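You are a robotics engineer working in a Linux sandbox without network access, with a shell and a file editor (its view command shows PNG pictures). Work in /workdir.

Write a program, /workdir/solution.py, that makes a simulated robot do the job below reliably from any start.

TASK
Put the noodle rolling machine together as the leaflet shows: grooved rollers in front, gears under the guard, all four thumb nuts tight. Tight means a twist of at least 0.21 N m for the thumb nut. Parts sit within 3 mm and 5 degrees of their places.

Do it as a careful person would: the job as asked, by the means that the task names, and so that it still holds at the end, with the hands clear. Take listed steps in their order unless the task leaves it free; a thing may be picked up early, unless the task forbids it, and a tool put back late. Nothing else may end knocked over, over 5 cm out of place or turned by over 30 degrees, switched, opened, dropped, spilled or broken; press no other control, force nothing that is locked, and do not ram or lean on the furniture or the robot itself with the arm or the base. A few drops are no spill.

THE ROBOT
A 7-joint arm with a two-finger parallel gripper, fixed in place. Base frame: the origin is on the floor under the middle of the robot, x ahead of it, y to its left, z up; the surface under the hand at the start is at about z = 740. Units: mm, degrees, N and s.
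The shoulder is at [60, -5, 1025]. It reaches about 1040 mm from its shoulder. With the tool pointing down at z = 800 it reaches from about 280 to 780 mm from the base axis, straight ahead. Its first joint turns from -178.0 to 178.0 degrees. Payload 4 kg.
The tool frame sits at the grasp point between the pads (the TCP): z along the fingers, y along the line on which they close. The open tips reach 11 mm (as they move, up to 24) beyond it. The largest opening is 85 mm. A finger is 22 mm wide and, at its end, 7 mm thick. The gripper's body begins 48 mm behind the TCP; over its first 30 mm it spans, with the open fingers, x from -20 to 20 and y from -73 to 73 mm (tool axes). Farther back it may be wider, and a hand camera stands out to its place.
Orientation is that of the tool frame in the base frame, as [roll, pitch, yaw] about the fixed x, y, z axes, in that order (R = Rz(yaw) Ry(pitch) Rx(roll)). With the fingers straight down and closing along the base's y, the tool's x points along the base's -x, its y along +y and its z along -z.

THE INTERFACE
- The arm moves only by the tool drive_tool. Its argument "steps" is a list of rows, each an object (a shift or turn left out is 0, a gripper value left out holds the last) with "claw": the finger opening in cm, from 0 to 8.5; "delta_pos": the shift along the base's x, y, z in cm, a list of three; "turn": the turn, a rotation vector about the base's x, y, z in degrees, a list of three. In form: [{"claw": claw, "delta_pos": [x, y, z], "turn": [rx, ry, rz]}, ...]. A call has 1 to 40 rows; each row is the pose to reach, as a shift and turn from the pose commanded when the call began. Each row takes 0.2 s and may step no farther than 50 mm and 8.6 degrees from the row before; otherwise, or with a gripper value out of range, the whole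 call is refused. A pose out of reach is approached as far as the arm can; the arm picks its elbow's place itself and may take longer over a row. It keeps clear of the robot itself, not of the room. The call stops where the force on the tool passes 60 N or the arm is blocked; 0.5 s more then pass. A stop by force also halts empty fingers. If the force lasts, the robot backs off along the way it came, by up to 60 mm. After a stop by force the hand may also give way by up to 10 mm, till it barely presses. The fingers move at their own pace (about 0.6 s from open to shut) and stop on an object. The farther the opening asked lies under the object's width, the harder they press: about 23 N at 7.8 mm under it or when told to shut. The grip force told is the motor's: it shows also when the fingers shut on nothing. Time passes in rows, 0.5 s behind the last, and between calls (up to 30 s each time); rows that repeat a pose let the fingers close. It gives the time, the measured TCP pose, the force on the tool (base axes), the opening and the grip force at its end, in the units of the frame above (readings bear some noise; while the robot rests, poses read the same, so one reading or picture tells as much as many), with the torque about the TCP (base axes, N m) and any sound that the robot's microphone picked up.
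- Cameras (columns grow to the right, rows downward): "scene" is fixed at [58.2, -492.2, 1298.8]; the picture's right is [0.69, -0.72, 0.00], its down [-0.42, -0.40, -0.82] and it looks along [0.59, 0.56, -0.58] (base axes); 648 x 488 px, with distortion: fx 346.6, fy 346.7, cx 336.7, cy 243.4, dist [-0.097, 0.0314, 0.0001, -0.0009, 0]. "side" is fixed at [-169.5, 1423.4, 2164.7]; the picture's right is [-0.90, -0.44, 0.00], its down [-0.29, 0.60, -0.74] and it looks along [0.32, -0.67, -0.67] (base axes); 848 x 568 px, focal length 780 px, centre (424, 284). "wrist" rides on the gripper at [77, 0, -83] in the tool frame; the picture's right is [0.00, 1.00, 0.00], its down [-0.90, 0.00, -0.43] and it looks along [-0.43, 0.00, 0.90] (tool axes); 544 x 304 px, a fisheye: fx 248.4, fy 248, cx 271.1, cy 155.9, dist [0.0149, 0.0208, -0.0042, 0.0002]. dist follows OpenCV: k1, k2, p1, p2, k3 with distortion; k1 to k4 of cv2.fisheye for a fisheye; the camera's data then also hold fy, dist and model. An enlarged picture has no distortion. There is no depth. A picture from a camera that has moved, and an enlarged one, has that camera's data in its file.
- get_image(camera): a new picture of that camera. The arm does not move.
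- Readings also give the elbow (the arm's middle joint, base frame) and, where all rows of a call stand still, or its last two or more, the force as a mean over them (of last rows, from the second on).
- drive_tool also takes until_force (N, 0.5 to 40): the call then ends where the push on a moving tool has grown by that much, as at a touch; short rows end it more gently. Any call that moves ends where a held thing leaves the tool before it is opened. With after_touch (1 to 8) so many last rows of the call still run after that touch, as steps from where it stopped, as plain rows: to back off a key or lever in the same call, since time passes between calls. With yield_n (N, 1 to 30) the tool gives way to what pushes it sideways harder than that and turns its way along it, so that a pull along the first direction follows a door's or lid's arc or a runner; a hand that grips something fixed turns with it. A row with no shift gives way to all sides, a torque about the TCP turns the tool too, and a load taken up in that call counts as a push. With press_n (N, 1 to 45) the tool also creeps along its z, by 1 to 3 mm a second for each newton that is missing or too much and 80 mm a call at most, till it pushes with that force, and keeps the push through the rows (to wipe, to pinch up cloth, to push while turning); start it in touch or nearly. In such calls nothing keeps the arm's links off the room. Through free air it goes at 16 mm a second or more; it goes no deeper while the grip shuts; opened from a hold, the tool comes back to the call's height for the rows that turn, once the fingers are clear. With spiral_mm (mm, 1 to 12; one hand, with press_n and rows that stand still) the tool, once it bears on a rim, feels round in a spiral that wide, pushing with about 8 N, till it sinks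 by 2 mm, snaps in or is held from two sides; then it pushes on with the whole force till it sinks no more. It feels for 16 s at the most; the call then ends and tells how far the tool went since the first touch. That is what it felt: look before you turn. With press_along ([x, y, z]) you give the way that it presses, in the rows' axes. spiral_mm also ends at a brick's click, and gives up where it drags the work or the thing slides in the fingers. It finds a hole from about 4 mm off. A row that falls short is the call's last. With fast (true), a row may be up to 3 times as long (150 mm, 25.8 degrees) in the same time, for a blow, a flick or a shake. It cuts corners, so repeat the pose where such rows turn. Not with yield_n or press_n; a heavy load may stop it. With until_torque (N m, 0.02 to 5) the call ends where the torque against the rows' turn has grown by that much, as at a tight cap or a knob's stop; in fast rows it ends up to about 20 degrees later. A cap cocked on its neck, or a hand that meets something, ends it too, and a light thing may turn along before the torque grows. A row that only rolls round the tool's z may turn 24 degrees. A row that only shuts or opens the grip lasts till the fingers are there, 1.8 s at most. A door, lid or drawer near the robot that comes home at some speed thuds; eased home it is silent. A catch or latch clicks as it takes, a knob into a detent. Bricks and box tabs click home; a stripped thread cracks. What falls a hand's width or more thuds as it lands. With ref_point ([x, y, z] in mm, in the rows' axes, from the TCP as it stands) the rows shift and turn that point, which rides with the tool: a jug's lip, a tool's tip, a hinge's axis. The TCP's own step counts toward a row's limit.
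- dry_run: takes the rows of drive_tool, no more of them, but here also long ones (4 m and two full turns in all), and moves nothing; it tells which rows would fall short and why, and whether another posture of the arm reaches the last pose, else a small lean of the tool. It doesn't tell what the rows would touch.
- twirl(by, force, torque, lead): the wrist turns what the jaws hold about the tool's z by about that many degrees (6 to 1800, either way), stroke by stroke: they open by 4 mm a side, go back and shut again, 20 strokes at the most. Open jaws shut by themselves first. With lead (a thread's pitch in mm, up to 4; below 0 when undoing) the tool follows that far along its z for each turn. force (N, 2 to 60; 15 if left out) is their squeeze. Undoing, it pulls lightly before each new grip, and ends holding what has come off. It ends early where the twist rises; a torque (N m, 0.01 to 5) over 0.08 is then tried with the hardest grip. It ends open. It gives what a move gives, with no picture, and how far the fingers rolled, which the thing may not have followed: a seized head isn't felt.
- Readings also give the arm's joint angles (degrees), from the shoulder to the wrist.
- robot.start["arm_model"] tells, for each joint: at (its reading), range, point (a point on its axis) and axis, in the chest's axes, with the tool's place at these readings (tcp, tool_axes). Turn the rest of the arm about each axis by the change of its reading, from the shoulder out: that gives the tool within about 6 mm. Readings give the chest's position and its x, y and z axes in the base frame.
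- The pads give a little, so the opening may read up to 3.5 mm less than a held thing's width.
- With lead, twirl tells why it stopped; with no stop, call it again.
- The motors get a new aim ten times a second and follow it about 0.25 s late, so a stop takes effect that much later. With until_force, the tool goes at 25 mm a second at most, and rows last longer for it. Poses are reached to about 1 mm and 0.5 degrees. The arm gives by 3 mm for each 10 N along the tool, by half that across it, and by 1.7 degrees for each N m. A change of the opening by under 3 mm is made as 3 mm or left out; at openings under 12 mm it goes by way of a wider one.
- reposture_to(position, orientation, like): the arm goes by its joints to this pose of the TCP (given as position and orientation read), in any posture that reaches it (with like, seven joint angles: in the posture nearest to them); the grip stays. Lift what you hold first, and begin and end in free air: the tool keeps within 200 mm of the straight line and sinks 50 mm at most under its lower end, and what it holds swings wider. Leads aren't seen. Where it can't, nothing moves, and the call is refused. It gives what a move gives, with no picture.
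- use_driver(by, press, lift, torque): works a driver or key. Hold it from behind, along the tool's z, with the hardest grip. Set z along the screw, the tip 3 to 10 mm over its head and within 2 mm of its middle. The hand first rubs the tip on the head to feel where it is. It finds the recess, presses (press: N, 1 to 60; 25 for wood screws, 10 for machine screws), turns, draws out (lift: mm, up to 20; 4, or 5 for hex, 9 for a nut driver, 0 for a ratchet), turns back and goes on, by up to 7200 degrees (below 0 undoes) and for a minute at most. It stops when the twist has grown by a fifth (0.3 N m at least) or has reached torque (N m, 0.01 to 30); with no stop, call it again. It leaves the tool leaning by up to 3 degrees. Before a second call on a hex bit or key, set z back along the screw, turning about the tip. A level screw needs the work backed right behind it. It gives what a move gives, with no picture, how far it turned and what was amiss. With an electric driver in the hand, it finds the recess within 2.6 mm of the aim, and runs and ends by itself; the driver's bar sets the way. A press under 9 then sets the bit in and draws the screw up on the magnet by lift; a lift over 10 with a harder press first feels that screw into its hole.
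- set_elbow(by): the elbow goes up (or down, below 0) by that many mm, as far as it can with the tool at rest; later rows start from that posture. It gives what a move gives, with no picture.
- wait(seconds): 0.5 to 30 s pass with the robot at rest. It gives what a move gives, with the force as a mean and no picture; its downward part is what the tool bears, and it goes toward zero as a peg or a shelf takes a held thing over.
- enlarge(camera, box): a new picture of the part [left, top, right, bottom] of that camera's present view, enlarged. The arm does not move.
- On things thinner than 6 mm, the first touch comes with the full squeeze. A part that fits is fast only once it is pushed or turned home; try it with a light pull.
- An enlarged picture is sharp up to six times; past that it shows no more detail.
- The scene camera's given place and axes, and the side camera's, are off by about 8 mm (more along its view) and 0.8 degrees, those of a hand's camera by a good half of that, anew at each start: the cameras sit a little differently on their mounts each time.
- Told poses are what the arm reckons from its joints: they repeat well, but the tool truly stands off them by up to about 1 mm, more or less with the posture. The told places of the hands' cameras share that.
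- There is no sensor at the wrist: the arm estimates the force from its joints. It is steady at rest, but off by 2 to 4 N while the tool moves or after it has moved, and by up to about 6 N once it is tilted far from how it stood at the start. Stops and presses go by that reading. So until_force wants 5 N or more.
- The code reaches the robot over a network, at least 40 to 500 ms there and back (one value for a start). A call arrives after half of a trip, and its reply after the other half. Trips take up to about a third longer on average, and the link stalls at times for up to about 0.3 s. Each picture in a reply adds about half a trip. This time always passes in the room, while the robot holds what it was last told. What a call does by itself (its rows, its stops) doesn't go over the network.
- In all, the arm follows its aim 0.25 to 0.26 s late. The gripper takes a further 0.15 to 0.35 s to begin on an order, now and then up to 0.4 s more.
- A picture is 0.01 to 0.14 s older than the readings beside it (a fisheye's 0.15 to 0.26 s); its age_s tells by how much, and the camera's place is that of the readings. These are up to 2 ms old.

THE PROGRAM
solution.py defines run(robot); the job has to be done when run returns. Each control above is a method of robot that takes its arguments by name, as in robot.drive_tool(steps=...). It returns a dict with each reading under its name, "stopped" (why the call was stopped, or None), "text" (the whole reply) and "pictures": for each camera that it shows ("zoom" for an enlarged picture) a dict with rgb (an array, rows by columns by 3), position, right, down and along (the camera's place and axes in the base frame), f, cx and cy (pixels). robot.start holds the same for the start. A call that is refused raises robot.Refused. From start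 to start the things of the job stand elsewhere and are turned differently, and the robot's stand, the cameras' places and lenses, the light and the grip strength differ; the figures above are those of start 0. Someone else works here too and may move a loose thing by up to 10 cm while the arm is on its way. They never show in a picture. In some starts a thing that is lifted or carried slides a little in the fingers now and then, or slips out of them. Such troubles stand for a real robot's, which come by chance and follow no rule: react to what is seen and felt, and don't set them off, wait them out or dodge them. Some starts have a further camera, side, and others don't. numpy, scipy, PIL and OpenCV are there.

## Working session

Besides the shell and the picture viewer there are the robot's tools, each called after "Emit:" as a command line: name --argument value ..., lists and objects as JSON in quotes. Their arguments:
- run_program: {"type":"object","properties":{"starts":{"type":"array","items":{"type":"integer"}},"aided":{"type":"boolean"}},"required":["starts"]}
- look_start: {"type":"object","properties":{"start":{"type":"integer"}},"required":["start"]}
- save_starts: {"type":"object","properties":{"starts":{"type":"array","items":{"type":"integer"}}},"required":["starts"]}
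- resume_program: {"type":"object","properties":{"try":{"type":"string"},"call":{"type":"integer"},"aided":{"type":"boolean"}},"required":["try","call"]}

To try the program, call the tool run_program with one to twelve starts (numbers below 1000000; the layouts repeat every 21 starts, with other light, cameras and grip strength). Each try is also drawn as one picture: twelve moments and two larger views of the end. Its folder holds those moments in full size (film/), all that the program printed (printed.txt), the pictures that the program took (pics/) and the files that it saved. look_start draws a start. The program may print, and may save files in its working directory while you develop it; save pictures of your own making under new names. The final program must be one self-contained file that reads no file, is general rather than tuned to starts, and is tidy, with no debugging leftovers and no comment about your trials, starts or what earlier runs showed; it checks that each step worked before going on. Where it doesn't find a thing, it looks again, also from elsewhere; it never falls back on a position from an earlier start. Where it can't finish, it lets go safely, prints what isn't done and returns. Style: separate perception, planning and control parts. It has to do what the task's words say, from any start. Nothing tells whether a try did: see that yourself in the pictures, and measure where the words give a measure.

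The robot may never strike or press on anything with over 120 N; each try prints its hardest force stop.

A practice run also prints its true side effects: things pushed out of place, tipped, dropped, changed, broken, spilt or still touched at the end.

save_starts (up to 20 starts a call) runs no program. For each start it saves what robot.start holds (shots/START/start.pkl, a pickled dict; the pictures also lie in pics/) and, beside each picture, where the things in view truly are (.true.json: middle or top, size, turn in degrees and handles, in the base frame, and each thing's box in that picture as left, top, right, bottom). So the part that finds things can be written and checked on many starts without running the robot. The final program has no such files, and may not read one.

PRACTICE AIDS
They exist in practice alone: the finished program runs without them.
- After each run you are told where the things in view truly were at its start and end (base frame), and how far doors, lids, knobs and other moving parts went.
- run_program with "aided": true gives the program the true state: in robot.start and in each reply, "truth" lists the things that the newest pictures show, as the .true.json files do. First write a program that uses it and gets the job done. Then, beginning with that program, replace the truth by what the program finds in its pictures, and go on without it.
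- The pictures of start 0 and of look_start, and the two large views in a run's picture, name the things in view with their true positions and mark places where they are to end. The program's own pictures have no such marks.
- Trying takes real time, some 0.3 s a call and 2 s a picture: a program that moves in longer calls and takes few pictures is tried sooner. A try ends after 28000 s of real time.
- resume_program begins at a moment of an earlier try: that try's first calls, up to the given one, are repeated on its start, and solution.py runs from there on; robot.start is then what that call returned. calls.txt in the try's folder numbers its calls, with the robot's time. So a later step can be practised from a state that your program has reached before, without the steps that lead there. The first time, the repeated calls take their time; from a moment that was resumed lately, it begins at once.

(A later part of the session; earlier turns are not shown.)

View /workdir/runs/049_start62/film.png

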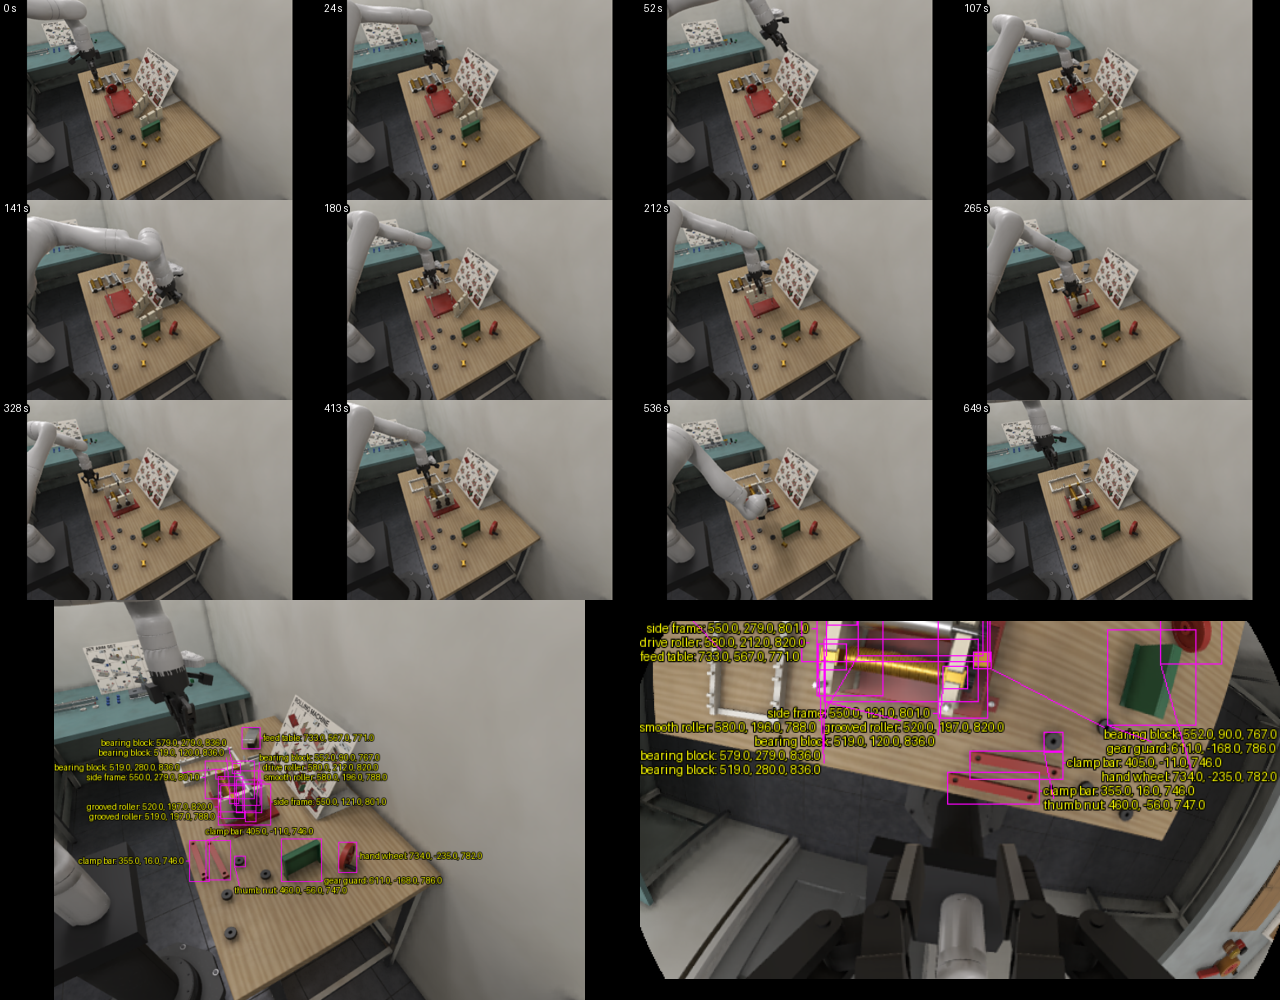

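View /workdir/runs/049_start61/film.png

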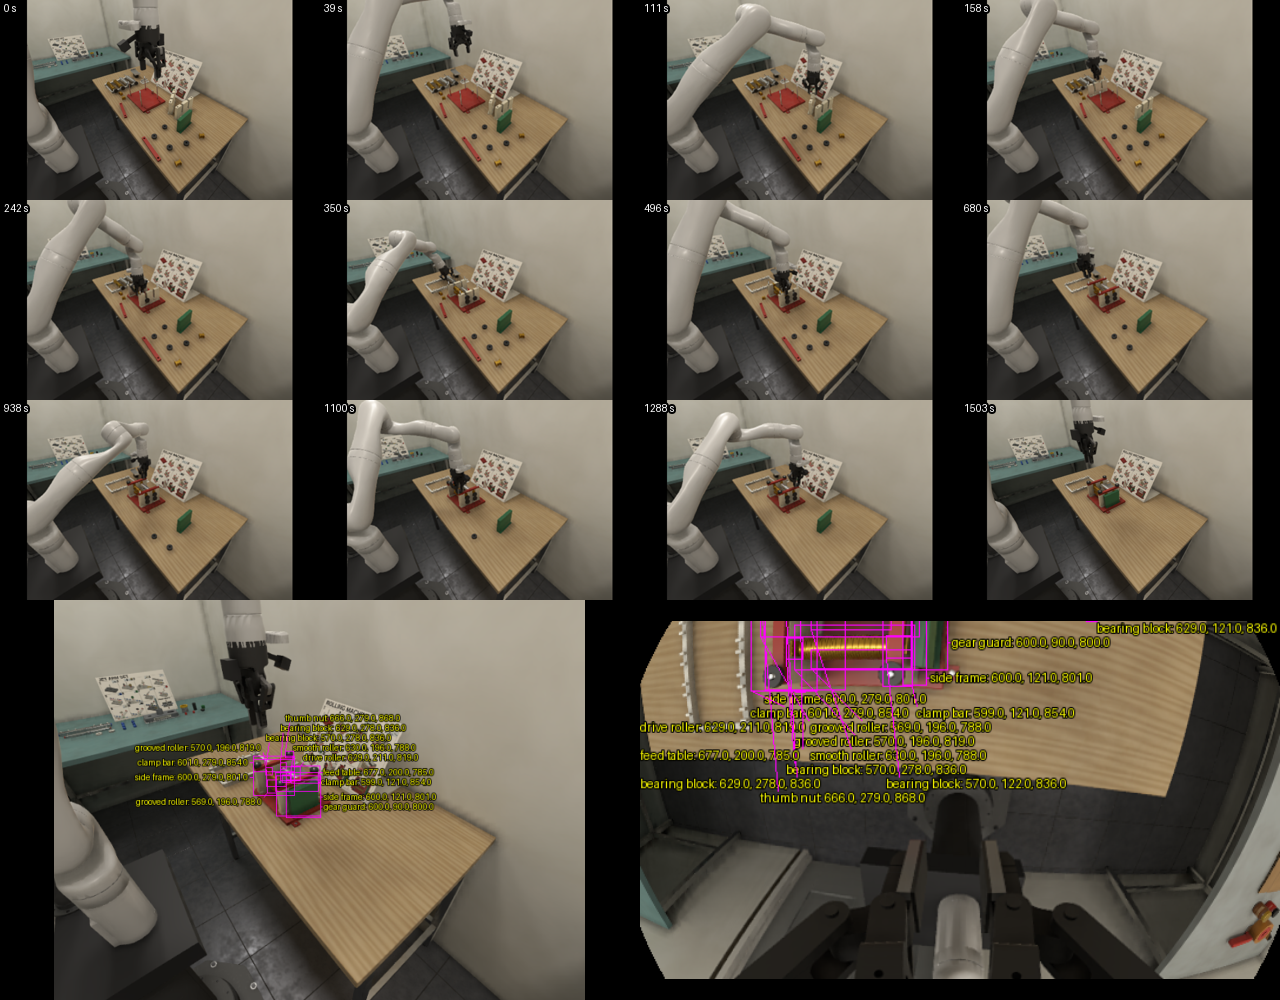

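```bash
cd /workdir; cat runs/049_start62/printed.txt; ls runs/049_start62/pics/*.png | tail -22; sed -n 150,218p runs/049_start62/calls.txt | tr '\n' ';' | cut -c1-2500; cat dev/mont.py; cat dev/offl.py
```

```text
Trying again: the hand wheel isn't where it was.
Trying again: the bearing block slipped out of the fingers.
Trying again: the bearing block slipped out of the fingers.
Stopped: no way is found to fetch the rear right block.
Not in place: rear right block, left bar, right bar, front left nut, rear left nut, front right nut, rear right nut, feed table, gear guard, hand wheel.
runs/049_start62/pics/213_zoom.png
runs/049_start62/pics/219_zoom.png
runs/049_start62/pics/220_zoom.png
runs/049_start62/pics/230_zoom.png
runs/049_start62/pics/233_zoom.png
runs/049_start62/pics/242_zoom.png
runs/049_start62/pics/244_zoom.png
runs/049_start62/pics/247_zoom.png
runs/049_start62/pics/256_zoom.png
runs/049_start62/pics/259_zoom.png
runs/049_start62/pics/263_zoom.png
runs/049_start62/pics/266_zoom.png
runs/049_start62/pics/269_zoom.png
runs/049_start62/pics/272_zoom.png
runs/049_start62/pics/277_zoom.png
runs/049_start62/pics/283_zoom.png
runs/049_start62/pics/284_zoom.png
runs/049_start62/pics/294_zoom.png
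runs/049_start62/pics/298_zoom.png
runs/049_start62/pics/306_zoom.png
runs/049_start62/pics/307_zoom.png
runs/049_start62/pics/316_zoom.png
150 330.7 s drive_tool;151 335.6 s drive_tool;152 335.7 s enlarge;153 335.8 s enlarge;154 338.8 s drive_tool;155 345.2 s drive_tool;156 347.0 s drive_tool;157 348.5 s drive_tool;158 348.6 s enlarge;159 351.0 s drive_tool;160 354.7 s drive_tool;161 354.8 s enlarge;162 356.5 s drive_tool;163 359.0 s drive_tool;164 360.6 s drive_tool;165 362.2 s drive_tool;166 366.8 s drive_tool;167 366.8 s enlarge;168 367.0 s enlarge;169 370.0 s drive_tool;170 371.2 s drive_tool;171 372.3 s drive_tool;172 378.6 s drive_tool;173 380.1 s drive_tool;174 381.7 s drive_tool;175 381.8 s enlarge;176 385.7 s drive_tool;177 391.8 s drive_tool;178 393.4 s set_elbow;179 393.5 s enlarge;180 395.5 s drive_tool;181 398.1 s drive_tool;182 399.7 s drive_tool;183 401.5 s drive_tool;184 406.8 s drive_tool;185 406.8 s enlarge;186 407.0 s enlarge;187 410.4 s drive_tool;188 411.3 s drive_tool;189 412.3 s drive_tool;190 413.2 s drive_tool;191 414.2 s drive_tool;192 417.8 s drive_tool;193 419.3 s drive_tool;194 420.9 s drive_tool;195 421.0 s enlarge;196 424.5 s drive_tool;197 429.4 s drive_tool;198 429.5 s enlarge;199 431.2 s drive_tool;200 433.7 s drive_tool;201 435.3 s drive_tool;202 436.5 s drive_tool;203 437.7 s drive_tool;204 441.3 s drive_tool;205 442.2 s set_elbow;206 442.2 s enlarge;207 446.9 s drive_tool;208 447.0 s enlarge;209 452.1 s drive_tool;210 454.7 s drive_tool;211 454.8 s enlarge;212 456.4 s drive_tool;213 459.0 s drive_tool;214 460.6 s drive_tool;215 462.0 s drive_tool;216 466.6 s drive_tool;217 467.8 s drive_tool;218 470.6 s drive_tool;
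import sys
from PIL import Image
def mont(fs,out,cols=2,scale=1.0,rot=False):
    ims=[Image.open(f).convert('RGB') if isinstance(f,str) else Image.fromarray(f) for f in fs]
    if rot: ims=[i.rotate(180) for i in ims]
    if scale!=1: ims=[i.resize((int(i.width*scale),int(i.height*scale)),Image.LANCZOS) for i in ims]
    w=max(i.width for i in ims); h=max(i.height for i in ims)
    rows=(len(ims)+cols-1)//cols
    W=Image.new('RGB',(w*cols,h*rows))
    for j,i in enumerate(ims): W.paste(i,((j%cols)*w,(j//cols)*h))
    W.save(out)
if __name__=='__main__':
    mont(sys.argv[4:],sys.argv[1],int(sys.argv[2]),float(sys.argv[3]))
from lib import *
from PIL import Image
def note(*a): print(*a)
class Run:
    def __init__(s,R):
        s.R='/workdir/runs/'+R; s.nums=sorted(int(os.path.basename(f).split('_')[0]) for f in glob.glob(s.R+'/pics/*_zoom.png'))
        s.corr=np.eye(4); s.gain=1.0
        s.mount=frame((77,0,-83),(0,1,0),unit((-0.9,0,-0.43)),unit((-0.43,0,0.9)))
    def pic(s,name):
        p=json.load(open(f'{s.R}/pics/{name}.json')); p['rgb']=np.array(Image.open(f'{s.R}/pics/{name}.png').convert('RGB')); return p
    def view(s,n,opening=85):
        p=s.pic('%03d_zoom'%n); cam=camera_pose(p)
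        return View(p['rgb'],p['f'],(p['cx'],p['cy']),cam@s.corr,[(hand_shape(opening),cam@inverse(s.mount))],s.gain)
    def scene(s):
        f=s.R+'/offl.pkl'
        if not os.path.exists(f):
            m=find_base(fixed_view(s.pic('000_scene')))
            views=[s.view(n) for n in s.nums[:8]]; s.gain=bench_gain(views,m)
            for v in views: v.gain=s.gain
            for spread in (10,4):
                m,c=calibrate(views,m,spread); s.corr=s.corr@c
                for v in views: v.pose=v.pose@c
            sc=Scene(m); views=[s.view(n) for n in s.nums[8:16]]; sc.chart(views); sc.find_flat(views,(sc.bench,*sc.limits),False,0.45)
            pickle.dump((s.corr,s.gain,m,sc.limits,sc.leaflet,[(p.kind.name,p.pose) for p in sc.parts],[(p.kind.name,p.pose) for p in sc.holders]),open(f,'wb'))
        s.corr,s.gain,m,lim,leaf,parts,holders=pickle.load(open(f,'rb')); K={k.name:k for k in PARTS+[RACK,STAND]}
        sc=Scene(m); sc.limits,sc.leaflet,sc.unseen=lim,leaf,[]; sc.parts=[Thing(K[n],p) for n,p in parts]; sc.holders=[Thing(K[n],p) for n,p in holders]
        return sc
```

```bash
cd /workdir; cat src/f_grasps.py
```

```text
# ======================================================================================
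# Planning: grasps, seats and moves
# ======================================================================================

@dataclass(eq=False)
class Grasp:
    """The tool's pose in a part's frame, and the part's width between the pads.

    With a skew, the hand comes turned so far about the vertical, and the shutting fingers swing the part after it.
    """
    tool: np.ndarray
    width: float
    cost: float
    skew: float = 0.0

    def on(self, pose):
        """The tool's pose for taking a part that lies at a pose."""
        tool = pose @ self.tool
        if self.skew:
            pivot = shift(*apply(tool, (tip_reach(self.width) - 8) * Z))
            tool = pivot @ turn(Z, self.skew) @ inverse(pivot) @ tool
        return tool


def first_of(items, count):
    return list(itertools.islice(items, count))


def both_ways(*angles):
    return (0,) + tuple(sign * angle for angle in angles for sign in SIGNS)


ALL_ROUND, ENDS = tuple(range(-165, 181, 15)), [np.eye(4), turn(Z, 180)]
MARGINS = (14, 9, 6, 3.8)  # how much wider than a part the fingers open, from easy to tight
BERTH = 8.0  # how much more room than the fingers the wrist and the arm are given
GOOD_ENOUGH = 6.0  # the cost up to which a part goes straight into its seat


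def pinches(point, closing, width, depths, tilts=(0,), approach=-Z, asides=(0,), cost=0.0, frames=(np.eye(4),)):
    """Grasps about a point, tilted about the closing line.

    The finger tips reach beyond the point by one of the depths and stand off it by one of the asides; the first is best.
    """
    grasps = []
    for (rank, depth), aside, tilt, sign in itertools.product(enumerate(depths), asides, tilts, SIGNS):
        y, z = sign * closing, turn(closing, tilt)[:3, :3] @ approach
        tool = frame(point + (depth - tip_reach(width)) * z + aside * np.cross(y, z), np.cross(y, z), y, z)
        grasps += [Grasp(base @ tool, width, cost + 0.25 * rank + abs(aside) / 30) for base in frames]
    return grasps


def frame_grasps():
    top = pinches((0, 0, 82), X, 18, (23, 16, 6), both_ways(10, 20, 35))
    foot = pinches((0, 0, 3.5), X, 30, (10,), both_ways(15, 30, 45), Z, (0, -25, 25), 6.0)
    end = pinches((0, 60, 44), X, 18, (14,), both_ways(15, 30, 45, 60), -Y, cost=7.0, frames=ENDS)
    slots = [pinches((9, 0, 45 + off), Y, 46.4, (5 + (2 - 8 * abs(math.sin(tilt))) / math.cos(tilt),), (math.degrees(tilt),), -X,
                     cost=3.0 + abs(off) / 4, frames=ENDS)  # only the tips fit in, and they hold best at the centre of mass
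             for tilt in np.radians(both_ways(8, 15, 22, 30, 38, 45)) for off in (0, -5, 8, 15)]
    return sum(slots, top + foot + end)


def wheel_grasps():
    rolls = [turn(X, roll) for roll in ALL_ROUND]
    rim = pinches((0, 0, 36), X, 16, (6, 10), both_ways(20), frames=rolls)
    hub = pinches((9, 0, 0), Y, 24, (0,), both_ways(20, 40, 60), -X, (0, -11, 11), 2.0, rolls[:12])
    handle = pinches((-22, 0, 26), Y, 13.8, (8, 3), both_ways(30, 60), X, cost=2.0,
                     frames=[shift(z=26) @ roll @ shift(z=-26) for roll in rolls[:12:2]])
    return rim + hub + handle


def feed_table_grasps():
    middle = pinches((0, 0, 48), Y, 53, (4.5, 10), ALL_ROUND)
    for grasp in middle:  # seen end on, the table can't be measured in the fingers
        grasp.cost += 2.0 * (apply(grasp.tool, CAMERA_PLACE)[2] < 80)
    return (middle
            + pinches((50, 0, 50), Y, 53, (12,), ALL_ROUND, cost=2.5, frames=ENDS)
            + pinches((0, 0, 15), X, 60, (8, 3), ALL_ROUND, cost=2.0)
            + pinches((58.8, 0, 58), X, 2.6, (6, 3, 0), both_ways(15, 30, 45), cost=5.0, frames=ENDS))


def bar_grasps():
    grasps = (pinches((0, 0, 6), X, 17.8, (3.8, 1), both_ways(15) + (165, 180, 195), asides=(0, -12, 12))
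              + pinches((0, 0, 6), Z, 12, (-3.2,), (0, 180), X, cost=1.0))
    for y, tilt in itertools.product(both_ways(25, 50), both_ways(15, 30, 45)):  # for a bar that leans on something
        depth, cost = (4.5 - 11 * abs(math.sin(math.radians(tilt)))) / math.cos(math.radians(tilt)), 6.0 + abs(y) / 25
        grasps += pinches((0, y, 6), X, 17.8, (depth,), (tilt, tilt + 180), cost=cost)
        grasps += pinches((0, y, 6), Z, 12, (depth,), (tilt, tilt + 180), X, cost=cost)
    return grasps


def guard_grasps():
    top = pinches((-5.1, 0, 90), X, 18.8, (8, 18), both_ways(10, 20, 35, 50))
    sides = [pinches((-7, s * 54, 60), Y, 4, (5, 1), ALL_ROUND, cost=3.0) for s in SIGNS]
    foot = [pinches((6 + 11 * abs(math.sin(math.radians(tilt))), 0, 2), Z, 3.9, (0,), (tilt,), -X, cost=5.0)
            for tilt in both_ways(15, 30, 45)]
    return sum(sides + foot, top)


ROLLS = [turn(X, roll) for roll in both_ways(12, 24)]
ROLLER_GRASPS = pinches((4, 0, 0), Y, 32, (8,), both_ways(12, 24), asides=(0, -25, 25), frames=ROLLS)
GRASPS = {
    BLOCK: pinches((0, 0, 11), X, 24.8, (4, 0), ALL_ROUND, asides=(0, -4, 4))
    + pinches((0, 0, 11), Y, 22, (4, 1), ALL_ROUND, asides=(0, -4, 4), cost=1.0),
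    NUT: pinches((0, 0, 9.5), X, 29, (6.5, 3), ALL_ROUND, asides=both_ways(5, 9), frames=[turn(Z, yaw) for yaw in range(0, 180, 15)]),
    FRAME: frame_grasps(), BAR: bar_grasps(), GUARD: guard_grasps(), FEED_TABLE: feed_table_grasps(), WHEEL: wheel_grasps(),
    GROOVED: ROLLER_GRASPS, SMOOTH: ROLLER_GRASPS, DRIVE: ROLLER_GRASPS}


def twins(shape):
    """The turns about its middle that leave a block or a bar looking the same."""
    return [shift(*shape.middle) @ spin @ shift(*-shape.middle) for spin in (np.eye(4), turn(Z, 180), turn(X, 180), turn(Y, 180))]


@functools.lru_cache(maxsize=None)
def set_down_poses(kind, rank):
    """The poses, each with a cost, from which a part that is let go comes to lie in the rests of a rank."""
    shape, rests = kind.shape, kind.rests[rank]
    if kind is WHEEL:
        return [((rest[2, 2] + 1) * (rank == 0), rest) for rest in rests]
    if kind in (BLOCK, BAR):
        rests = [rest @ twin for rest in rests for twin in twins(shape)]
    if kind is NUT and rank == 1:
        rests = [rest @ turn(Z, yaw) for rest in rests for yaw in ALL_ROUND]
    tilts = {BAR: [(Y, 48), (Y, -48)], BLOCK: [(axis, 20) for axis in (X, -X, Y, -Y)],
             NUT: [(heading(yaw), 25) for yaw in ALL_ROUND] * (rank == 0)}.get(kind, [])
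    return ([(0.0, resting(shape, rest)) for rest in rests]
            + [(1.0, resting(shape, turn(*tilt) @ rest)) for rest in rests for tilt in tilts])


@dataclass(eq=False)
class Seat:
    """A part's place in the machine's frame, and how the part gets there.

    The part may sit there with any of the turns. The hand brings it to let_go from that place, after a travel
    along the way from where it enters, and presses so much further. The guide is the seat of the part that it goes on.
    """
    name: str
    kind: Kind
    pose: np.ndarray
    travel: float
    turns: list
    way: np.ndarray = dataclasses.field(default_factory=lambda: -Z)
    let_go: np.ndarray = dataclasses.field(default_factory=lambda: np.eye(4))
    guide: "Seat" = None
    press: float = 2.5
    part: Thing = None
    detours: int = 0

    def nominal(self, machine, pose):
        """The allowed pose that is nearest to a given one, in the machine's frame."""
        return min((self.pose @ spin for spin in self.turns), key=lambda place: gap(machine @ place, pose)[1])


def seats_of_leaflet():
    """The places of the parts, in the leaflet's order."""
    def at(x, y, z):
        return shift(x, y, z) @ turn(Z, -90)

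    sides, rows = {"left": STUD_Y, "right": -STUD_Y}, {"front": -1, "rear": 1}
    seats = [Seat(f"{side} frame", FRAME, at(0, y, 0), STUD_TOP, ENDS) for side, y in sides.items()]
    for name, kind, x, z in (("lower front", GROOVED, -SLOT_X, LOWER_AXLE), ("lower rear", SMOOTH, SLOT_X, LOWER_AXLE),
                             ("upper front", GROOVED, -SLOT_X, UPPER_AXLE), ("drive", DRIVE, SLOT_X, UPPER_AXLE)):
        seats.append(Seat(f"{name} roller", kind, at(x, 0, z), FRAME_TOP + 6 - z, ROLLS))
    corners = [(f"{row} {side}", sign, y) for (side, y), (row, sign) in itertools.product(sides.items(), rows.items())]
    drive, lip = seats[-1], shift(14, 0, 0)
    seats += [Seat(f"{name} block", BLOCK, at(sign * SLOT_X, y, UPPER_AXLE + 6), 17, twins(BLOCK.shape),
                   let_go=shift(z=6), guide=seats[y < 0], press=0) for name, sign, y in corners]
    seats += [Seat(f"{side} bar", BAR, at(0, y, FRAME_TOP), STUD_TOP - FRAME_TOP, twins(BAR.shape))
              for side, y in sides.items()]
    seats += [Seat(f"{name} nut", NUT, at(sign * STUD_X, y, BAR_TOP), STUD_TOP - BAR_TOP - 8,
                   [turn(Z, yaw) for yaw in range(0, 360, 30)], let_go=shift(z=8)) for name, sign, y in corners]
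    return seats + [
        Seat("feed table", FEED_TABLE, at(POST_X, 0, 0), 5, ENDS, let_go=shift(z=POST_TOP - 5) @ turn(X, -4)),
        Seat("gear guard", GUARD, at(0, -111.5, 0), 82, ENDS[:1], press=0,
             let_go=shift(-1.2, 0, 2) @ lip @ turn(Y, 6) @ inverse(lip)),
        Seat("hand wheel", WHEEL, at(SLOT_X, SHAFT_SHOULDER + 13.5, UPPER_AXLE), 24,
             [turn(X, roll) for roll in range(0, 360, 15)], -Y, shift(-6), drive, 0)]


@dataclass
class Move:
    """Taking a part with a grasp, from fingers opened so wide, and leaving it at a pose: in a seat or on the bench."""
    part: Thing
    grasp: Grasp
    opening: float
    goal: np.ndarray
    seat: Seat = None
    attempts: int = 0

    @property
    def margin(self):
        """How much wider the fingers can open without meeting the part elsewhere."""
        body = self.part.kind.shape, inverse(self.grasp.tool)
        return next((margin for margin in MARGINS if clearance(hand_shape(round(self.grasp.width + margin)), np.eye(4), [body], 1) > 0.8),
                    MARGINS[-1])


def fit_in_seat(seat, machine, views, others):
    """The pose of a part in a seat that best explains the views, and how well it does."""
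    shape = seat.kind.shape
    places = [machine @ seat.pose @ spin for spin in (seat.turns if seat.kind is WHEEL else seat.turns[:1])]
    nominal = max(places, key=lambda place: agreement(shape, place, views, others))
    spread = np.array(seat.kind.play) * [0.6, 0.4, 0, 0, 0, 0.3] + [0, 0, 0.1, 0.03, 0.03, 0]
    pose = max((fit(shape, nominal @ shift(along), views, level_frame(nominal), spread, others)
                for along in (both_ways(5) if seat.kind in (WHEEL, *ROLLERS) else [0])),
               key=lambda place: agreement(shape, place, views, others))
    note('  inspect %.2f' % agreement(shape, pose, views, others), untwist(inverse(nominal) @ pose))  # DEV
    dump('inspect', views, [(shape, pose)], others)  # DEV
    return pose, agreement(shape, pose, views, others)


def settled(kind, pose, bench):
    """The pose in which a part comes to rest when it is let go just so; its given pose if that isn't on the bench."""
    if kind not in (BLOCK, BAR, NUT):
        return pose
    up = max(np.vstack([np.eye(3), -np.eye(3)]), key=lambda axis: axis @ (pose[2, :3] / np.ptp(kind.shape.wire, axis=0)))
    if kind is NUT and not up[2]:
        up = unit(pose[2, :3] * [1, 1, 0])
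    up = pose[:3, :3] @ up
    tilt = turn(unit(np.cross(up, Z)), angle_between(up, Z)) @ moved(pose, -place_of(pose))
    return moved(resting(kind.shape, tilt), np.r_[apply(pose, kind.shape.middle)[:2], bench[2, 3]])


def run_out(kind, pose):
    """The poses that a part may pass once it is set down: the wheel rolls on until its handle hangs lowest."""
    if kind is not WHEEL or abs(pose[2, 0]) > 0.3:
        return []
    angle = math.atan2(pose[2, 1], -pose[2, 2])
    return [moved(pose @ turn(X, math.degrees(roll)), 42 * roll * np.cross(pose[:3, 0], Z))
            for roll in spanning(-0.15 * angle, 1.15 * angle, 0.6)]


def lean_of(tool):
    return math.degrees(math.acos(max(-1.0, min(1.0, -tool[2, 2]))))


def awkwardness(tool, lean_weight):
    """What a tool pose costs; infinite if it is out of reach."""
    strain = Posture(tool).strain() if lean_of(tool) < 78 else 1.0
    return np.inf if strain >= 1.0 else 2.0 * strain ** 2 + lean_weight * lean_of(tool)


def way_up(part, tool, opening, obstacles):
    """The direction in which to lift a part: straight up, unless something hangs over it."""
    def room(way):
        steps = [distance * way for distance in (8, 16, 28)]
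        return min(hand_room([moved(tool, step) for step in steps], opening, obstacles),
                   *(clearance(part.kind.shape, moved(part.pose, step), obstacles, 0.0) + 1.5 for step in steps))

    slanted = [unit(Z + slope * heading(side)) for slope in (0.6, 1.5) for side in range(0, 360, 45)]
    return Z if room(Z) > 0 else max([Z] + slanted, key=room)


def above_bench(tool, opening, height):
    """Whether the hand keeps off a bench of some height."""
    lowest = [(shape.sketch @ tool[2, :3]).min() + tool[2, 3] - height for shape in (hand_shape(round(opening)), WRIST)]
    return lowest[0] > 1.0 and lowest[1] > 9.0


def hand_room(poses, opening, obstacles, leeway=0.0, berth=BERTH):
    """The least room, up to 6 mm, that the fingers keep at these poses, with some leeway; the wrist and the arm need a berth."""
    room = open_room(poses, WRIST.wire, obstacles, 6.0 + berth) - berth
    for pose in poses:
        room = clearance(hand_shape(round(min(opening, 85))), pose, obstacles, room - leeway) + leeway if room > 0 else room
    return room


class Planner:
    """Chooses moves for one part. Some loose parts may be ignored as obstacles, and some points shunned as places."""

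    def __init__(self, scene, part, ignored=(), shunned=(), skews=(0,), berth=BERTH):
        self.scene, self.part, self.ignored, self.shunned, self.skews, self.berth = scene, part, ignored, shunned, skews, berth
        self.obstacles = scene.obstacles(part, *ignored)
        self.loose = [other.body for other in scene.loose() if other is not part and other not in ignored]

    def taking(self, pose, grasp):
        """The cost of tightness and the finger opening for taking the part where it lies at a pose."""
        tool, shape, best = grasp.on(pose), self.part.kind.shape, (np.inf, None)
        poses = [tool @ shift(z=-back) for back in (0, 15, 35, 60)]
        if grasp.skew:
            before, after = (clearance(shape, at, self.obstacles, 0.0) for at in (pose, tool @ inverse(grasp.tool)))
            if after < before - 8:
                return best
        if all(Posture(near).strain() < 1.05 for near in (poses[-1], moved(tool, 40 * Z))):
            for margin in MARGINS:
                opening = min(grasp.width + margin + 0.7 * abs(grasp.skew), 85)
                if hand_room(poses[:2], opening, [(shape, pose)]) > 0.8:
                    room = hand_room(poses, opening, self.obstacles, berth=self.berth)
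                    cost = (14 - margin) / 10 + 3 * rise(room, 5, 1) if room > 1.0 else np.inf
                    best = min(best, (cost, opening), key=lambda item: item[0])
                    if room > 5:
                        break
        return best

    def seating(self, goal, grasp, seat):
        """The cost of tightness for leaving the part in its seat."""
        way = self.scene.machine[:3, :3] @ seat.way
        poses = [moved(goal, -back * way) for back in np.linspace(0, seat.travel + 15, 5)]
        tools = [pose @ grasp.tool for pose in poses]
        if Posture(tools[-1]).strain() > 1.0 or min(clearance(self.part.kind.shape, pose, self.loose, 3) for pose in poses) < 3:
            return np.inf
        tools += [tools[0] @ shift(z=-back) for back in (20, 40, 60, 80)]
        if hand_room(tools, grasp.width + 8, self.loose) < 3:
            return np.inf
        leeway = 3.8 * (self.part.kind is FEED_TABLE)  # the fingers taper where they pass the roller
        room = hand_room(tools, grasp.width + 2, self.obstacles, leeway)
        return rise(room, 4, 0) if room > 0 else np.inf

    def grasps(self, pose):
        """The grasps that the arm reaches on the part at a pose, with their costs, cheapest first."""
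        grasps = [dataclasses.replace(grasp, skew=skew, cost=grasp.cost + abs(skew) / 8)
                  for grasp in GRASPS[self.part.kind] for skew in self.skews
                  if lean_of(pose @ grasp.tool) < 78 and (skew == 0 or abs((pose @ grasp.tool)[2, 1]) < 0.2)]
        rated = [(grasp.cost + awkwardness(grasp.on(pose), 0.05), grasp) for grasp in grasps
                 if above_bench(pose @ grasp.tool, grasp.width, self.scene.bench[2, 3])]
        return sorted((item for item in rated if item[0] < np.inf), key=lambda item: item[0])

    def to_seat(self, pose, seat):
        """The best move of the part from a pose straight into its seat, and its cost."""
        goals = [self.scene.machine @ seat.pose @ seat.let_go @ spin for spin in seat.turns]
        best = (np.inf, None)
        for cost, grasp in self.grasps(pose):
            if cost >= best[0]:
                break
            ends = [(awkwardness(goal @ grasp.tool, 0.06), goal) for goal in goals]
            ends = sorted((end for end in ends if cost + end[0] < best[0]), key=lambda end: end[0])[:3]
            tightness, opening = self.taking(pose, grasp) if ends else (np.inf, None)
            for more, goal in ends:
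                total = cost + tightness + more
                total += self.seating(goal, grasp, seat) if total < best[0] else np.inf
                if total < best[0]:
                    best = (total, Move(self.part, grasp, opening, goal, seat))
        return best

    def free_places(self):
        """Points on the bench for the part; the first have room, are in easy reach, near to it and far from the edges."""
        scene, shape = self.scene, self.part.kind.shape
        edge = shape.radius * np.array([0.7, -0.7]) + [25, -25]
        spots = grid(scene.bench, *(scene.limits + edge), 30)
        machine_room = (block_of_room((-110, 130), (-160, 190), (-20, 200)), scene.machine)
        room = np.min([other.distance(apply(inverse(there), spots[:, None] + np.outer([5, 20, 70], Z)).reshape(-1, 3))
                       .reshape(-1, 3).min(1) for other, there in self.obstacles + [machine_room]], axis=0)
        reach = np.linalg.norm((spots - SHOULDER)[:, :2], axis=1)
        cost = (np.abs(reach - 520) + 0.25 * np.linalg.norm(spots - self.part.middle, axis=1)
                + 4 * np.maximum(shape.radius + 45 - room, 0) + 2 * np.maximum(170 - scene.inland(spots), 0)
                + sum(4 * np.maximum(shape.radius + 200 - np.linalg.norm(spots - point, axis=1), 0) for point in self.shunned))
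        places = []
        for spot in spots[np.argsort(cost)][np.sort(cost) < 850]:
            if all(np.linalg.norm(spot - place) > 70 for place in places):
                places.append(spot)
        return places[:18]

    def layings(self, grasp, rank):
        """The poses, each with a cost, in which a grasp can lay the part into the rests of a rank."""
        tools = ((cost, rest, rest @ grasp.tool) for cost, rest in set_down_poses(self.part.kind, rank))
        return [(cost + 0.03 * lean_of(tool), rest) for cost, rest, tool in tools
                if lean_of(tool) < 78 and above_bench(tool, grasp.width + 6, 0.0)]

    def turnings(self, pose, rank):
        """The ways, cheapest first, to take the part and lay it in the rests of a rank: (cost, grasp, opening, rest)."""
        ways = [(cost + more, grasp, rest) for cost, grasp in self.grasps(pose) for more, rest in self.layings(grasp, rank)]
        taking = functools.cache(lambda grasp: self.taking(pose, grasp))
        for cost, grasp, rest in sorted(ways, key=lambda way: way[0]):
            tightness, opening = taking(grasp)
            if opening is not None:
                yield cost + tightness, grasp, opening, rest

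    def has_room(self, move):
        """Whether the part and the hand have room where a move ends, and the part wherever it may roll from there."""
        kind = self.part.kind
        return (clearance(kind.shape, move.goal, self.obstacles, 20) >= 20
                and hand_room([move.goal @ move.grasp.tool], move.grasp.width + 10, self.obstacles) > 5
                and all(self.scene.inland(place_of(pose)) > 60 and clearance(kind.shape, pose, self.obstacles, 8) >= 8
                        for pose in run_out(kind, move.goal)))

    def set_downs(self, turnings):
        """Some moves of the part to free places, by the first few of the turnings that give any."""
        places, turnings, found = self.free_places(), iter(turnings), []
        for few in (first_of(turnings, 8) for _ in range(8)):
            for place in itertools.takewhile(lambda _: len(found) < 30, places):
                moves = [(cost, Move(self.part, grasp, opening, moved(turn(Z, yaw) @ rest, place)))
                         for cost, grasp, opening, rest in few for yaw in range(0, 360, 30)]
                moves, here = [(cost + awkwardness(move.goal @ move.grasp.tool, 0.0), move) for cost, move in moves], []
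                for cost, move in sorted(moves, key=lambda item: item[0])[:40]:
                    if cost < np.inf and len(here) < 6 and all(gap(move.goal, old.goal)[1] > 25 for old in here) and self.has_room(move):
                        here.append(move)
                found += here
            if found:
                break
        return found

    def to_bench(self, seat):
        """A move of the part to a free place, where it lies as well as can be.

        Best is a pose from which it goes into its seat, next one from which it can be turned further.
        """
        later = Planner(self.scene, self.part, self.ignored)
        for rank in range(len(self.part.kind.rests) if self.part.perched else self.part.kind.rank(self.part.pose) + 1):
            best = (np.inf, None)
            for move in self.set_downs(self.turnings(self.part.pose, rank)):
                cost = later.to_seat(move.goal, seat)[0]
                if cost < GOOD_ENOUGH:
                    return move
                if rank:
                    cost = min([cost + 20] + [way[0] for better in range(rank) for way in first_of(later.turnings(move.goal, better), 8)])
                best = min(best, (min(cost, 100), move), key=lambda item: item[0])
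            if best[1]:
                return best[1]
        return None

    def lay_down(self, grasp):
        """A move of the part, which is held with a grasp, back to where it lay or else to a free place."""
        part, back = self.part, Move(self.part, grasp, grasp.width, self.part.pose)
        tool = part.pose @ grasp.tool
        if (not part.perched and awkwardness(tool, 0.0) < np.inf and above_bench(tool, grasp.width, self.scene.bench[2, 3] - 1)
                and hand_room([tool], grasp.width + 4, self.obstacles) > 0):
            return back
        turnings = ([(cost, grasp, grasp.width, rest) for cost, rest in self.layings(grasp, rank)] for rank in range(len(part.kind.rests)))
        return next(itertools.chain.from_iterable(map(self.set_downs, turnings)), back)


def plan_detour(scene, part, seat, shunned=()):
    """A move of a part to a free place: with a plain grasp, else a skewed one, else one that takes the wrist close by things."""
    manners = [{}, {"skews": both_ways(15, 30, 42)}, {"berth": 2.0}]
    return next(filter(None, (Planner(scene, part, shunned=shunned, **manner).to_bench(seat) for manner in manners)), None)


def lies_on_another(scene, part):
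    lower = [other.body for other in scene.loose() if other.middle[2] < part.middle[2]]
    return part.perched and clearance(*part.body, lower, 3.0) < 3.0


def gets_shut_in(scene, part, seats):
    """Whether a part is hard to take once some seats are filled."""
    later = Planner(scene, part, scene.loose())
    later.obstacles += [(seat.kind.shape, scene.machine @ seat.pose) for seat in seats if seat.part is None]
    return (np.linalg.norm(part.middle - place_of(scene.machine)) < 260
            and not any(later.taking(part.pose, grasp)[0] < 2.5 for _, grasp in later.grasps(part.pose)))


def plan_rescue(scene, seats):
    """A move, to a free place, of a part that lies on another or that the growing machine would shut in; else None."""
    for part in sorted(scene.loose(), key=lambda part: -part.middle[2]):
        own = [k for k, seat in enumerate(seats) if seat.kind is part.kind and seat.part is None]
        if own and (lies_on_another(scene, part) or gets_shut_in(scene, part, seats[:own[-1]])):
            move = plan_detour(scene, part, seats[own[0]])
            if move:
                return move
    return None


def hindrances(scene, part, seat, most):
    """The loose parts without which a part would go into its seat at less than some cost; none if that doesn't help."""
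    def helps(ignored):
        return Planner(scene, part, ignored).to_seat(part.pose, seat)[0] < most

    ends = np.array([part.middle, place_of(scene.machine @ seat.pose)])
    near = sorted((other for other in scene.loose() if other is not part),
                  key=lambda other: np.linalg.norm(other.middle - ends, axis=1).min())[:5]
    if not helps(near):
        return []
    for other in near[::-1]:
        if helps([rest for rest in near if rest is not other]):
            near.remove(other)
    return near


def plan_move(scene, seat, seats):
    """The next move toward filling a seat: of a part into it, or of a part or what hinders it to a free place."""
    parts = scene.loose(seat.kind)
    cost, move = min((Planner(scene, part).to_seat(part.pose, seat) for part in parts), key=lambda item: item[0])
    if cost < GOOD_ENOUGH + max(seat.detours - 3, 0):
        return move
    seat.detours += 1
    hindered = [(part, hindrances(scene, part, seat, min(cost - 1, GOOD_ENOUGH))) for part in parts]
    for part, others in sorted(hindered, key=lambda item: len(item[1])):
        for other in others:
            its_seat = next(later for later in seats if later.kind is other.kind and later.part is None)
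            clearing = plan_detour(scene, other, its_seat, [part.middle])
            if clearing:
                return clearing
    detour = next(filter(None, (plan_detour(scene, part, seat) for part in parts)), None)
    if detour and move and seat.kind.rank(detour.goal) == 0:
        return detour if Planner(scene, detour.part).to_seat(detour.goal, seat)[0] < cost - 0.5 else move
    return detour or move
```

```bash
cd /workdir; python dev/mont.py /tmp/m62.png 4 0.5 $(for n in 244 247 256 259 263 266 269 272 277 283 284 294 298 306 307 316; do echo runs/049_start62/pics/${n}_zoom.png; done); python -c "
from PIL import Image; print(Image.open('/tmp/m62.png').size)"; cat src/e_reach.py
```

```text
(1088, 1088)


# ======================================================================================
# Planning: reach, paths and viewpoints
# ======================================================================================

SHOULDER = np.array([60.0, 0.0, 1025.0])
UPPER_ARM, FOREARM, WRIST_TO_TCP = 420.8, 314.4, 309.5
OUTWARD = frame((0, 0, 0), X, -Y, -Z)


def corner_angle(a, b, opposite):
    return math.acos(max(-1.0, min(1.0, (a * a + b * b - opposite ** 2) / (2 * a * b))))


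class Posture:
    """How the arm, elbow up, reaches a tool pose."""

    def __init__(self, tool):
        self.wrist = place_of(tool) - WRIST_TO_TCP * tool[:3, 2]
        offset = self.wrist - SHOULDER
        self.stretch, self.radius = math.hypot(*offset), math.hypot(*offset[:2])
        azimuth, slope = math.atan2(offset[1], offset[0]), math.atan2(self.radius, offset[2])
        upper = slope - corner_angle(UPPER_ARM, self.stretch, FOREARM)
        fore = slope + corner_angle(FOREARM, self.stretch, UPPER_ARM)
        out = np.array([math.cos(azimuth), math.sin(azimuth), 0.0])
        self.elbow = SHOULDER + UPPER_ARM * (math.sin(upper) * out + math.cos(upper) * Z)
        local = np.array([math.cos(fore) * out - math.sin(fore) * Z, (-out[1], out[0], 0.0),
                          math.sin(fore) * out + math.cos(fore) * Z]) @ tool[:3, :3]
        self.joints = np.degrees([azimuth, upper, 0.0, fore - upper, -math.atan2(local[1, 2], local[0, 2]),
                                  math.acos(min(local[2, 2], 1.0)), math.atan2(local[2, 1], local[2, 0])])

    def wrist_strain(self):
        """0 for an easy pose, 1 where the wrist is nearly straight or swung far round."""
        return max(0.0, (35 - self.joints[5]) / 20, (abs(self.joints[4]) - 70) / 55)

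    def strain(self):
        """0 for an easy pose, 1 at the limit of a joint or of the reach."""
        limits = [(self.stretch, 660, 722), (self.radius, 230, 150), (self.stretch, 330, 265),
                  (self.joints[5], 100, 114), (abs(self.joints[6]), 120, 165), (self.joints[1], 14, 4)]
        return max(self.wrist_strain(), *((value - easy) / (limit - easy) for value, easy, limit in limits))

    def links(self):
        """Points on the middle lines of the upper arm and the forearm."""
        return np.vstack([np.linspace(self.elbow, end, 6) for end in (self.wrist, (self.elbow + SHOULDER) / 2)])


def stance_of(tool, roll=None):
    """A pose as its offset from the shoulder, two leans, and a twist that is unwound as the last joint is."""
    offset = place_of(tool) - SHOULDER
    local = turn(Z, -bearing(offset)) @ tool
    lean = unit(np.cross(local[:3, 2], Z)) * angle_between(-Z, local[:3, 2])
    roll = Posture(tool).joints[6] if roll is None else roll
    spin = roll + wrap(bearing((turn(lean, -1.0) @ local)[:3, 0]) - roll)
    return np.r_[offset, lean[:2], spin]


def pose_of(stance):
    return (shift(*SHOULDER + stance[:3]) @ turn(Z, bearing(stance)) @ turn([*stance[3:5], 0], 1.0)
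            @ turn(Z, stance[5]) @ OUTWARD)


def home_pose(tool, lean=0.0):
    """A pose high in free air, in the direction of a given one; the tool may lean outward about the wrist."""
    home = pose_of(np.r_[400 * heading(np.clip(bearing(stance_of(tool)), -45, 45)) + 95 * Z, 0, 0, 0])
    return home @ shift(z=-WRIST_TO_TCP) @ turn(Y, lean) @ shift(z=WRIST_TO_TCP)


def stances_through(corners):
    """Stances on the straight ways between some, about a finger's width apart."""
    legs = [corners[:1]]
    for a, b in zip(corners, corners[1:]):
        turning = np.linalg.norm((b - a)[3:5]) + abs(b[5] + bearing(b) - a[5] - bearing(a))
        legs.append(np.linspace(a, b, int(np.ceil(max(np.linalg.norm((b - a)[:3]), 3 * turning) / 22)) + 1)[1:])
    return np.vstack(legs)


def routes(first, last):
    """Ways from one stance to another: low and then up, or up, across and down; some pass with the tool upright."""
    def placed(stance, height, radius=np.inf):
        scale = min(1.0, radius / np.hypot(*stance[:2]))
        return np.r_[scale * stance[:2], max(height, stance[2]), stance[3:]]

    back = (first - last)[:2]
    for lift, short, side in itertools.product((0, 30, 70), (130, 200, 280), (0, -45, 45)):
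        if np.linalg.norm(back) > short and last[2] > first[2] + lift:
            below = np.r_[last[:2] + short * heading(bearing(back) + side)[:2], first[2] + lift, last[3:]]
            yield [first, placed(first, below[2]), below, placed(below, last[2]), last]
    for lift, radius in itertools.product((-300, -40, 0, 40, 90, 150, 230, 320), (1000, 650, 520, 400)):
        height = max(first[2], last[2]) + lift
        a, b = placed(first, height, radius), placed(last, height, radius)
        middle = (a + b) / 2
        middle[:2] = unit(middle[:2]) * (np.hypot(*a[:2]) + np.hypot(*b[:2])) / 2
        upright = placed(middle, height, 560) * [1, 1, 1, 0, 0, 1]
        for step, via in itertools.product((30, 1000), ([], [middle], [upright])):
            up, down = (placed(end, min(height, end[2] + step)) for end in (first, last))
            yield [first, up, a, *via, b, down, last]


def open_room(poses, cloud, obstacles, enough):
    """The least room, roughly, that a cloud of points in the tool frame and the arm keep over the poses."""
    points = np.vstack([apply(pose, cloud) for pose in poses])
    links = np.vstack([Posture(pose).links() for pose in poses])
    for shape, there in obstacles:
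        enough = shape.nearest(apply(inverse(there), points), enough)
        if shape is not ROBOT_STAND[0]:
            enough = shape.nearest(apply(inverse(there), links), enough + 55) - 55
    return enough


def hand_cloud(opening):
    return np.vstack([hand_shape(round(opening)).sketch, WRIST.sketch])


def within_reach(tool, longest, most):
    """The pose, leaned about the TCP by so many degrees at most if its wrist is too far from the shoulder."""
    posture, place = Posture(tool), place_of(tool)
    if posture.stretch <= longest or not most:
        return tool
    lever = np.cross(posture.wrist - place, unit(SHOULDER - posture.wrist))
    lean = np.degrees(1.1 * (posture.stretch - longest) / max(np.linalg.norm(lever), 1.0))
    return moved(turn(unit(lever), min(lean, most)) @ moved(tool, -place), place)


def way_out(tool, direction, cloud, obstacles, least=0.0):
    """The pose after a straight retreat into free air; at the end of the reach, the tool leans a little to get on."""
    best, stretch = tool, Posture(tool).stretch
    for distance in np.arange(10, 200, 10):
        pose = within_reach(moved(tool, distance * direction), max(720, stretch - 1), distance / 12)
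        if not min(252, stretch) <= Posture(pose).stretch <= max(724, stretch):
            break
        best = pose
        if distance >= least and open_room([pose], cloud, obstacles, 24.0) >= 24.0:
            break
    return best


def plan_path(start, roll, goal, cloud, obstacles, risk, lean):
    """The cheapest route that keeps clear of the obstacles, and if it can, of the wrist's dead point.

    The risk adds to the cost of a route's points. The tool may lean by so many more degrees to reach them.
    """
    ends = [Posture(start), Posture(goal)]
    wanted = min(open_room([pose], cloud, obstacles, 30.0) for pose in (start, goal)) - 2
    shortest, longest = min(250, ends[0].stretch - 14), max(722, *(end.stretch + 1 for end in ends))
    steepest, hardest = min(4, ends[0].joints[1] - 1), max(1.15, *(end.wrist_strain() + 0.05 for end in ends))
    ways = [stances_through(corners) for corners in routes(stance_of(start, roll), stance_of(goal))]
    costs = [len(way) + np.abs(np.diff(way[:, :3], axis=0)).sum() / 1000 + risk(SHOULDER + way[:, :3]).sum() for way in ways]
    best = (min(wanted - 3, 8), None)
    for k in np.unique(np.round(costs, 3), return_index=True)[1]:
        poses = [start] + [within_reach(pose_of(stance), longest - 2, lean) for stance in ways[k][1:-1]] + [goal]
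        postures = [Posture(pose) for pose in poses]
        smooth = max(posture.wrist_strain() for posture in postures) < hardest
        if (all(shortest < posture.stretch < longest and posture.joints[1] > steepest for posture in postures)
                and (smooth or best[0] < wanted) and open_room(poses[::5], cloud, obstacles, 30.0) >= best[0]):
            room = min(open_room(poses, cloud, obstacles, 30.0), wanted)
            if room == wanted and smooth:
                return poses
            best = max(best, (room, poses), key=lambda item: item[0])
    return best[1]


def viewpoint(mount, point, distance, side, slant, aim):
    """The tool pose whose camera looks at a point from a side (a bearing), slanted from the vertical.

    The line of sight makes the angle aim with the fingers.
    """
    tool = turn(Z, side) @ turn(Y, slant - aim) @ OUTWARD
    eye = point + distance * (turn(Z, side) @ turn(Y, slant))[:3, 2]
    return moved(tool, eye - apply(tool, place_of(mount)))


def best_viewpoint(mount, point, options, cloud, obstacles):
    """The cheapest reachable and clear one of (cost, distance, side, slant, aim)."""
    tools = [(cost, viewpoint(mount, point, *option)) for cost, *option in options]
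    rated = [(cost + Posture(tool).strain(), tool) for cost, tool in tools if Posture(tool).strain() < 0.95]
    for _, tool in sorted(rated, key=lambda item: item[0]):
        if open_room([tool], cloud, obstacles, 25.0) >= 25.0:
            return tool
    return None
```

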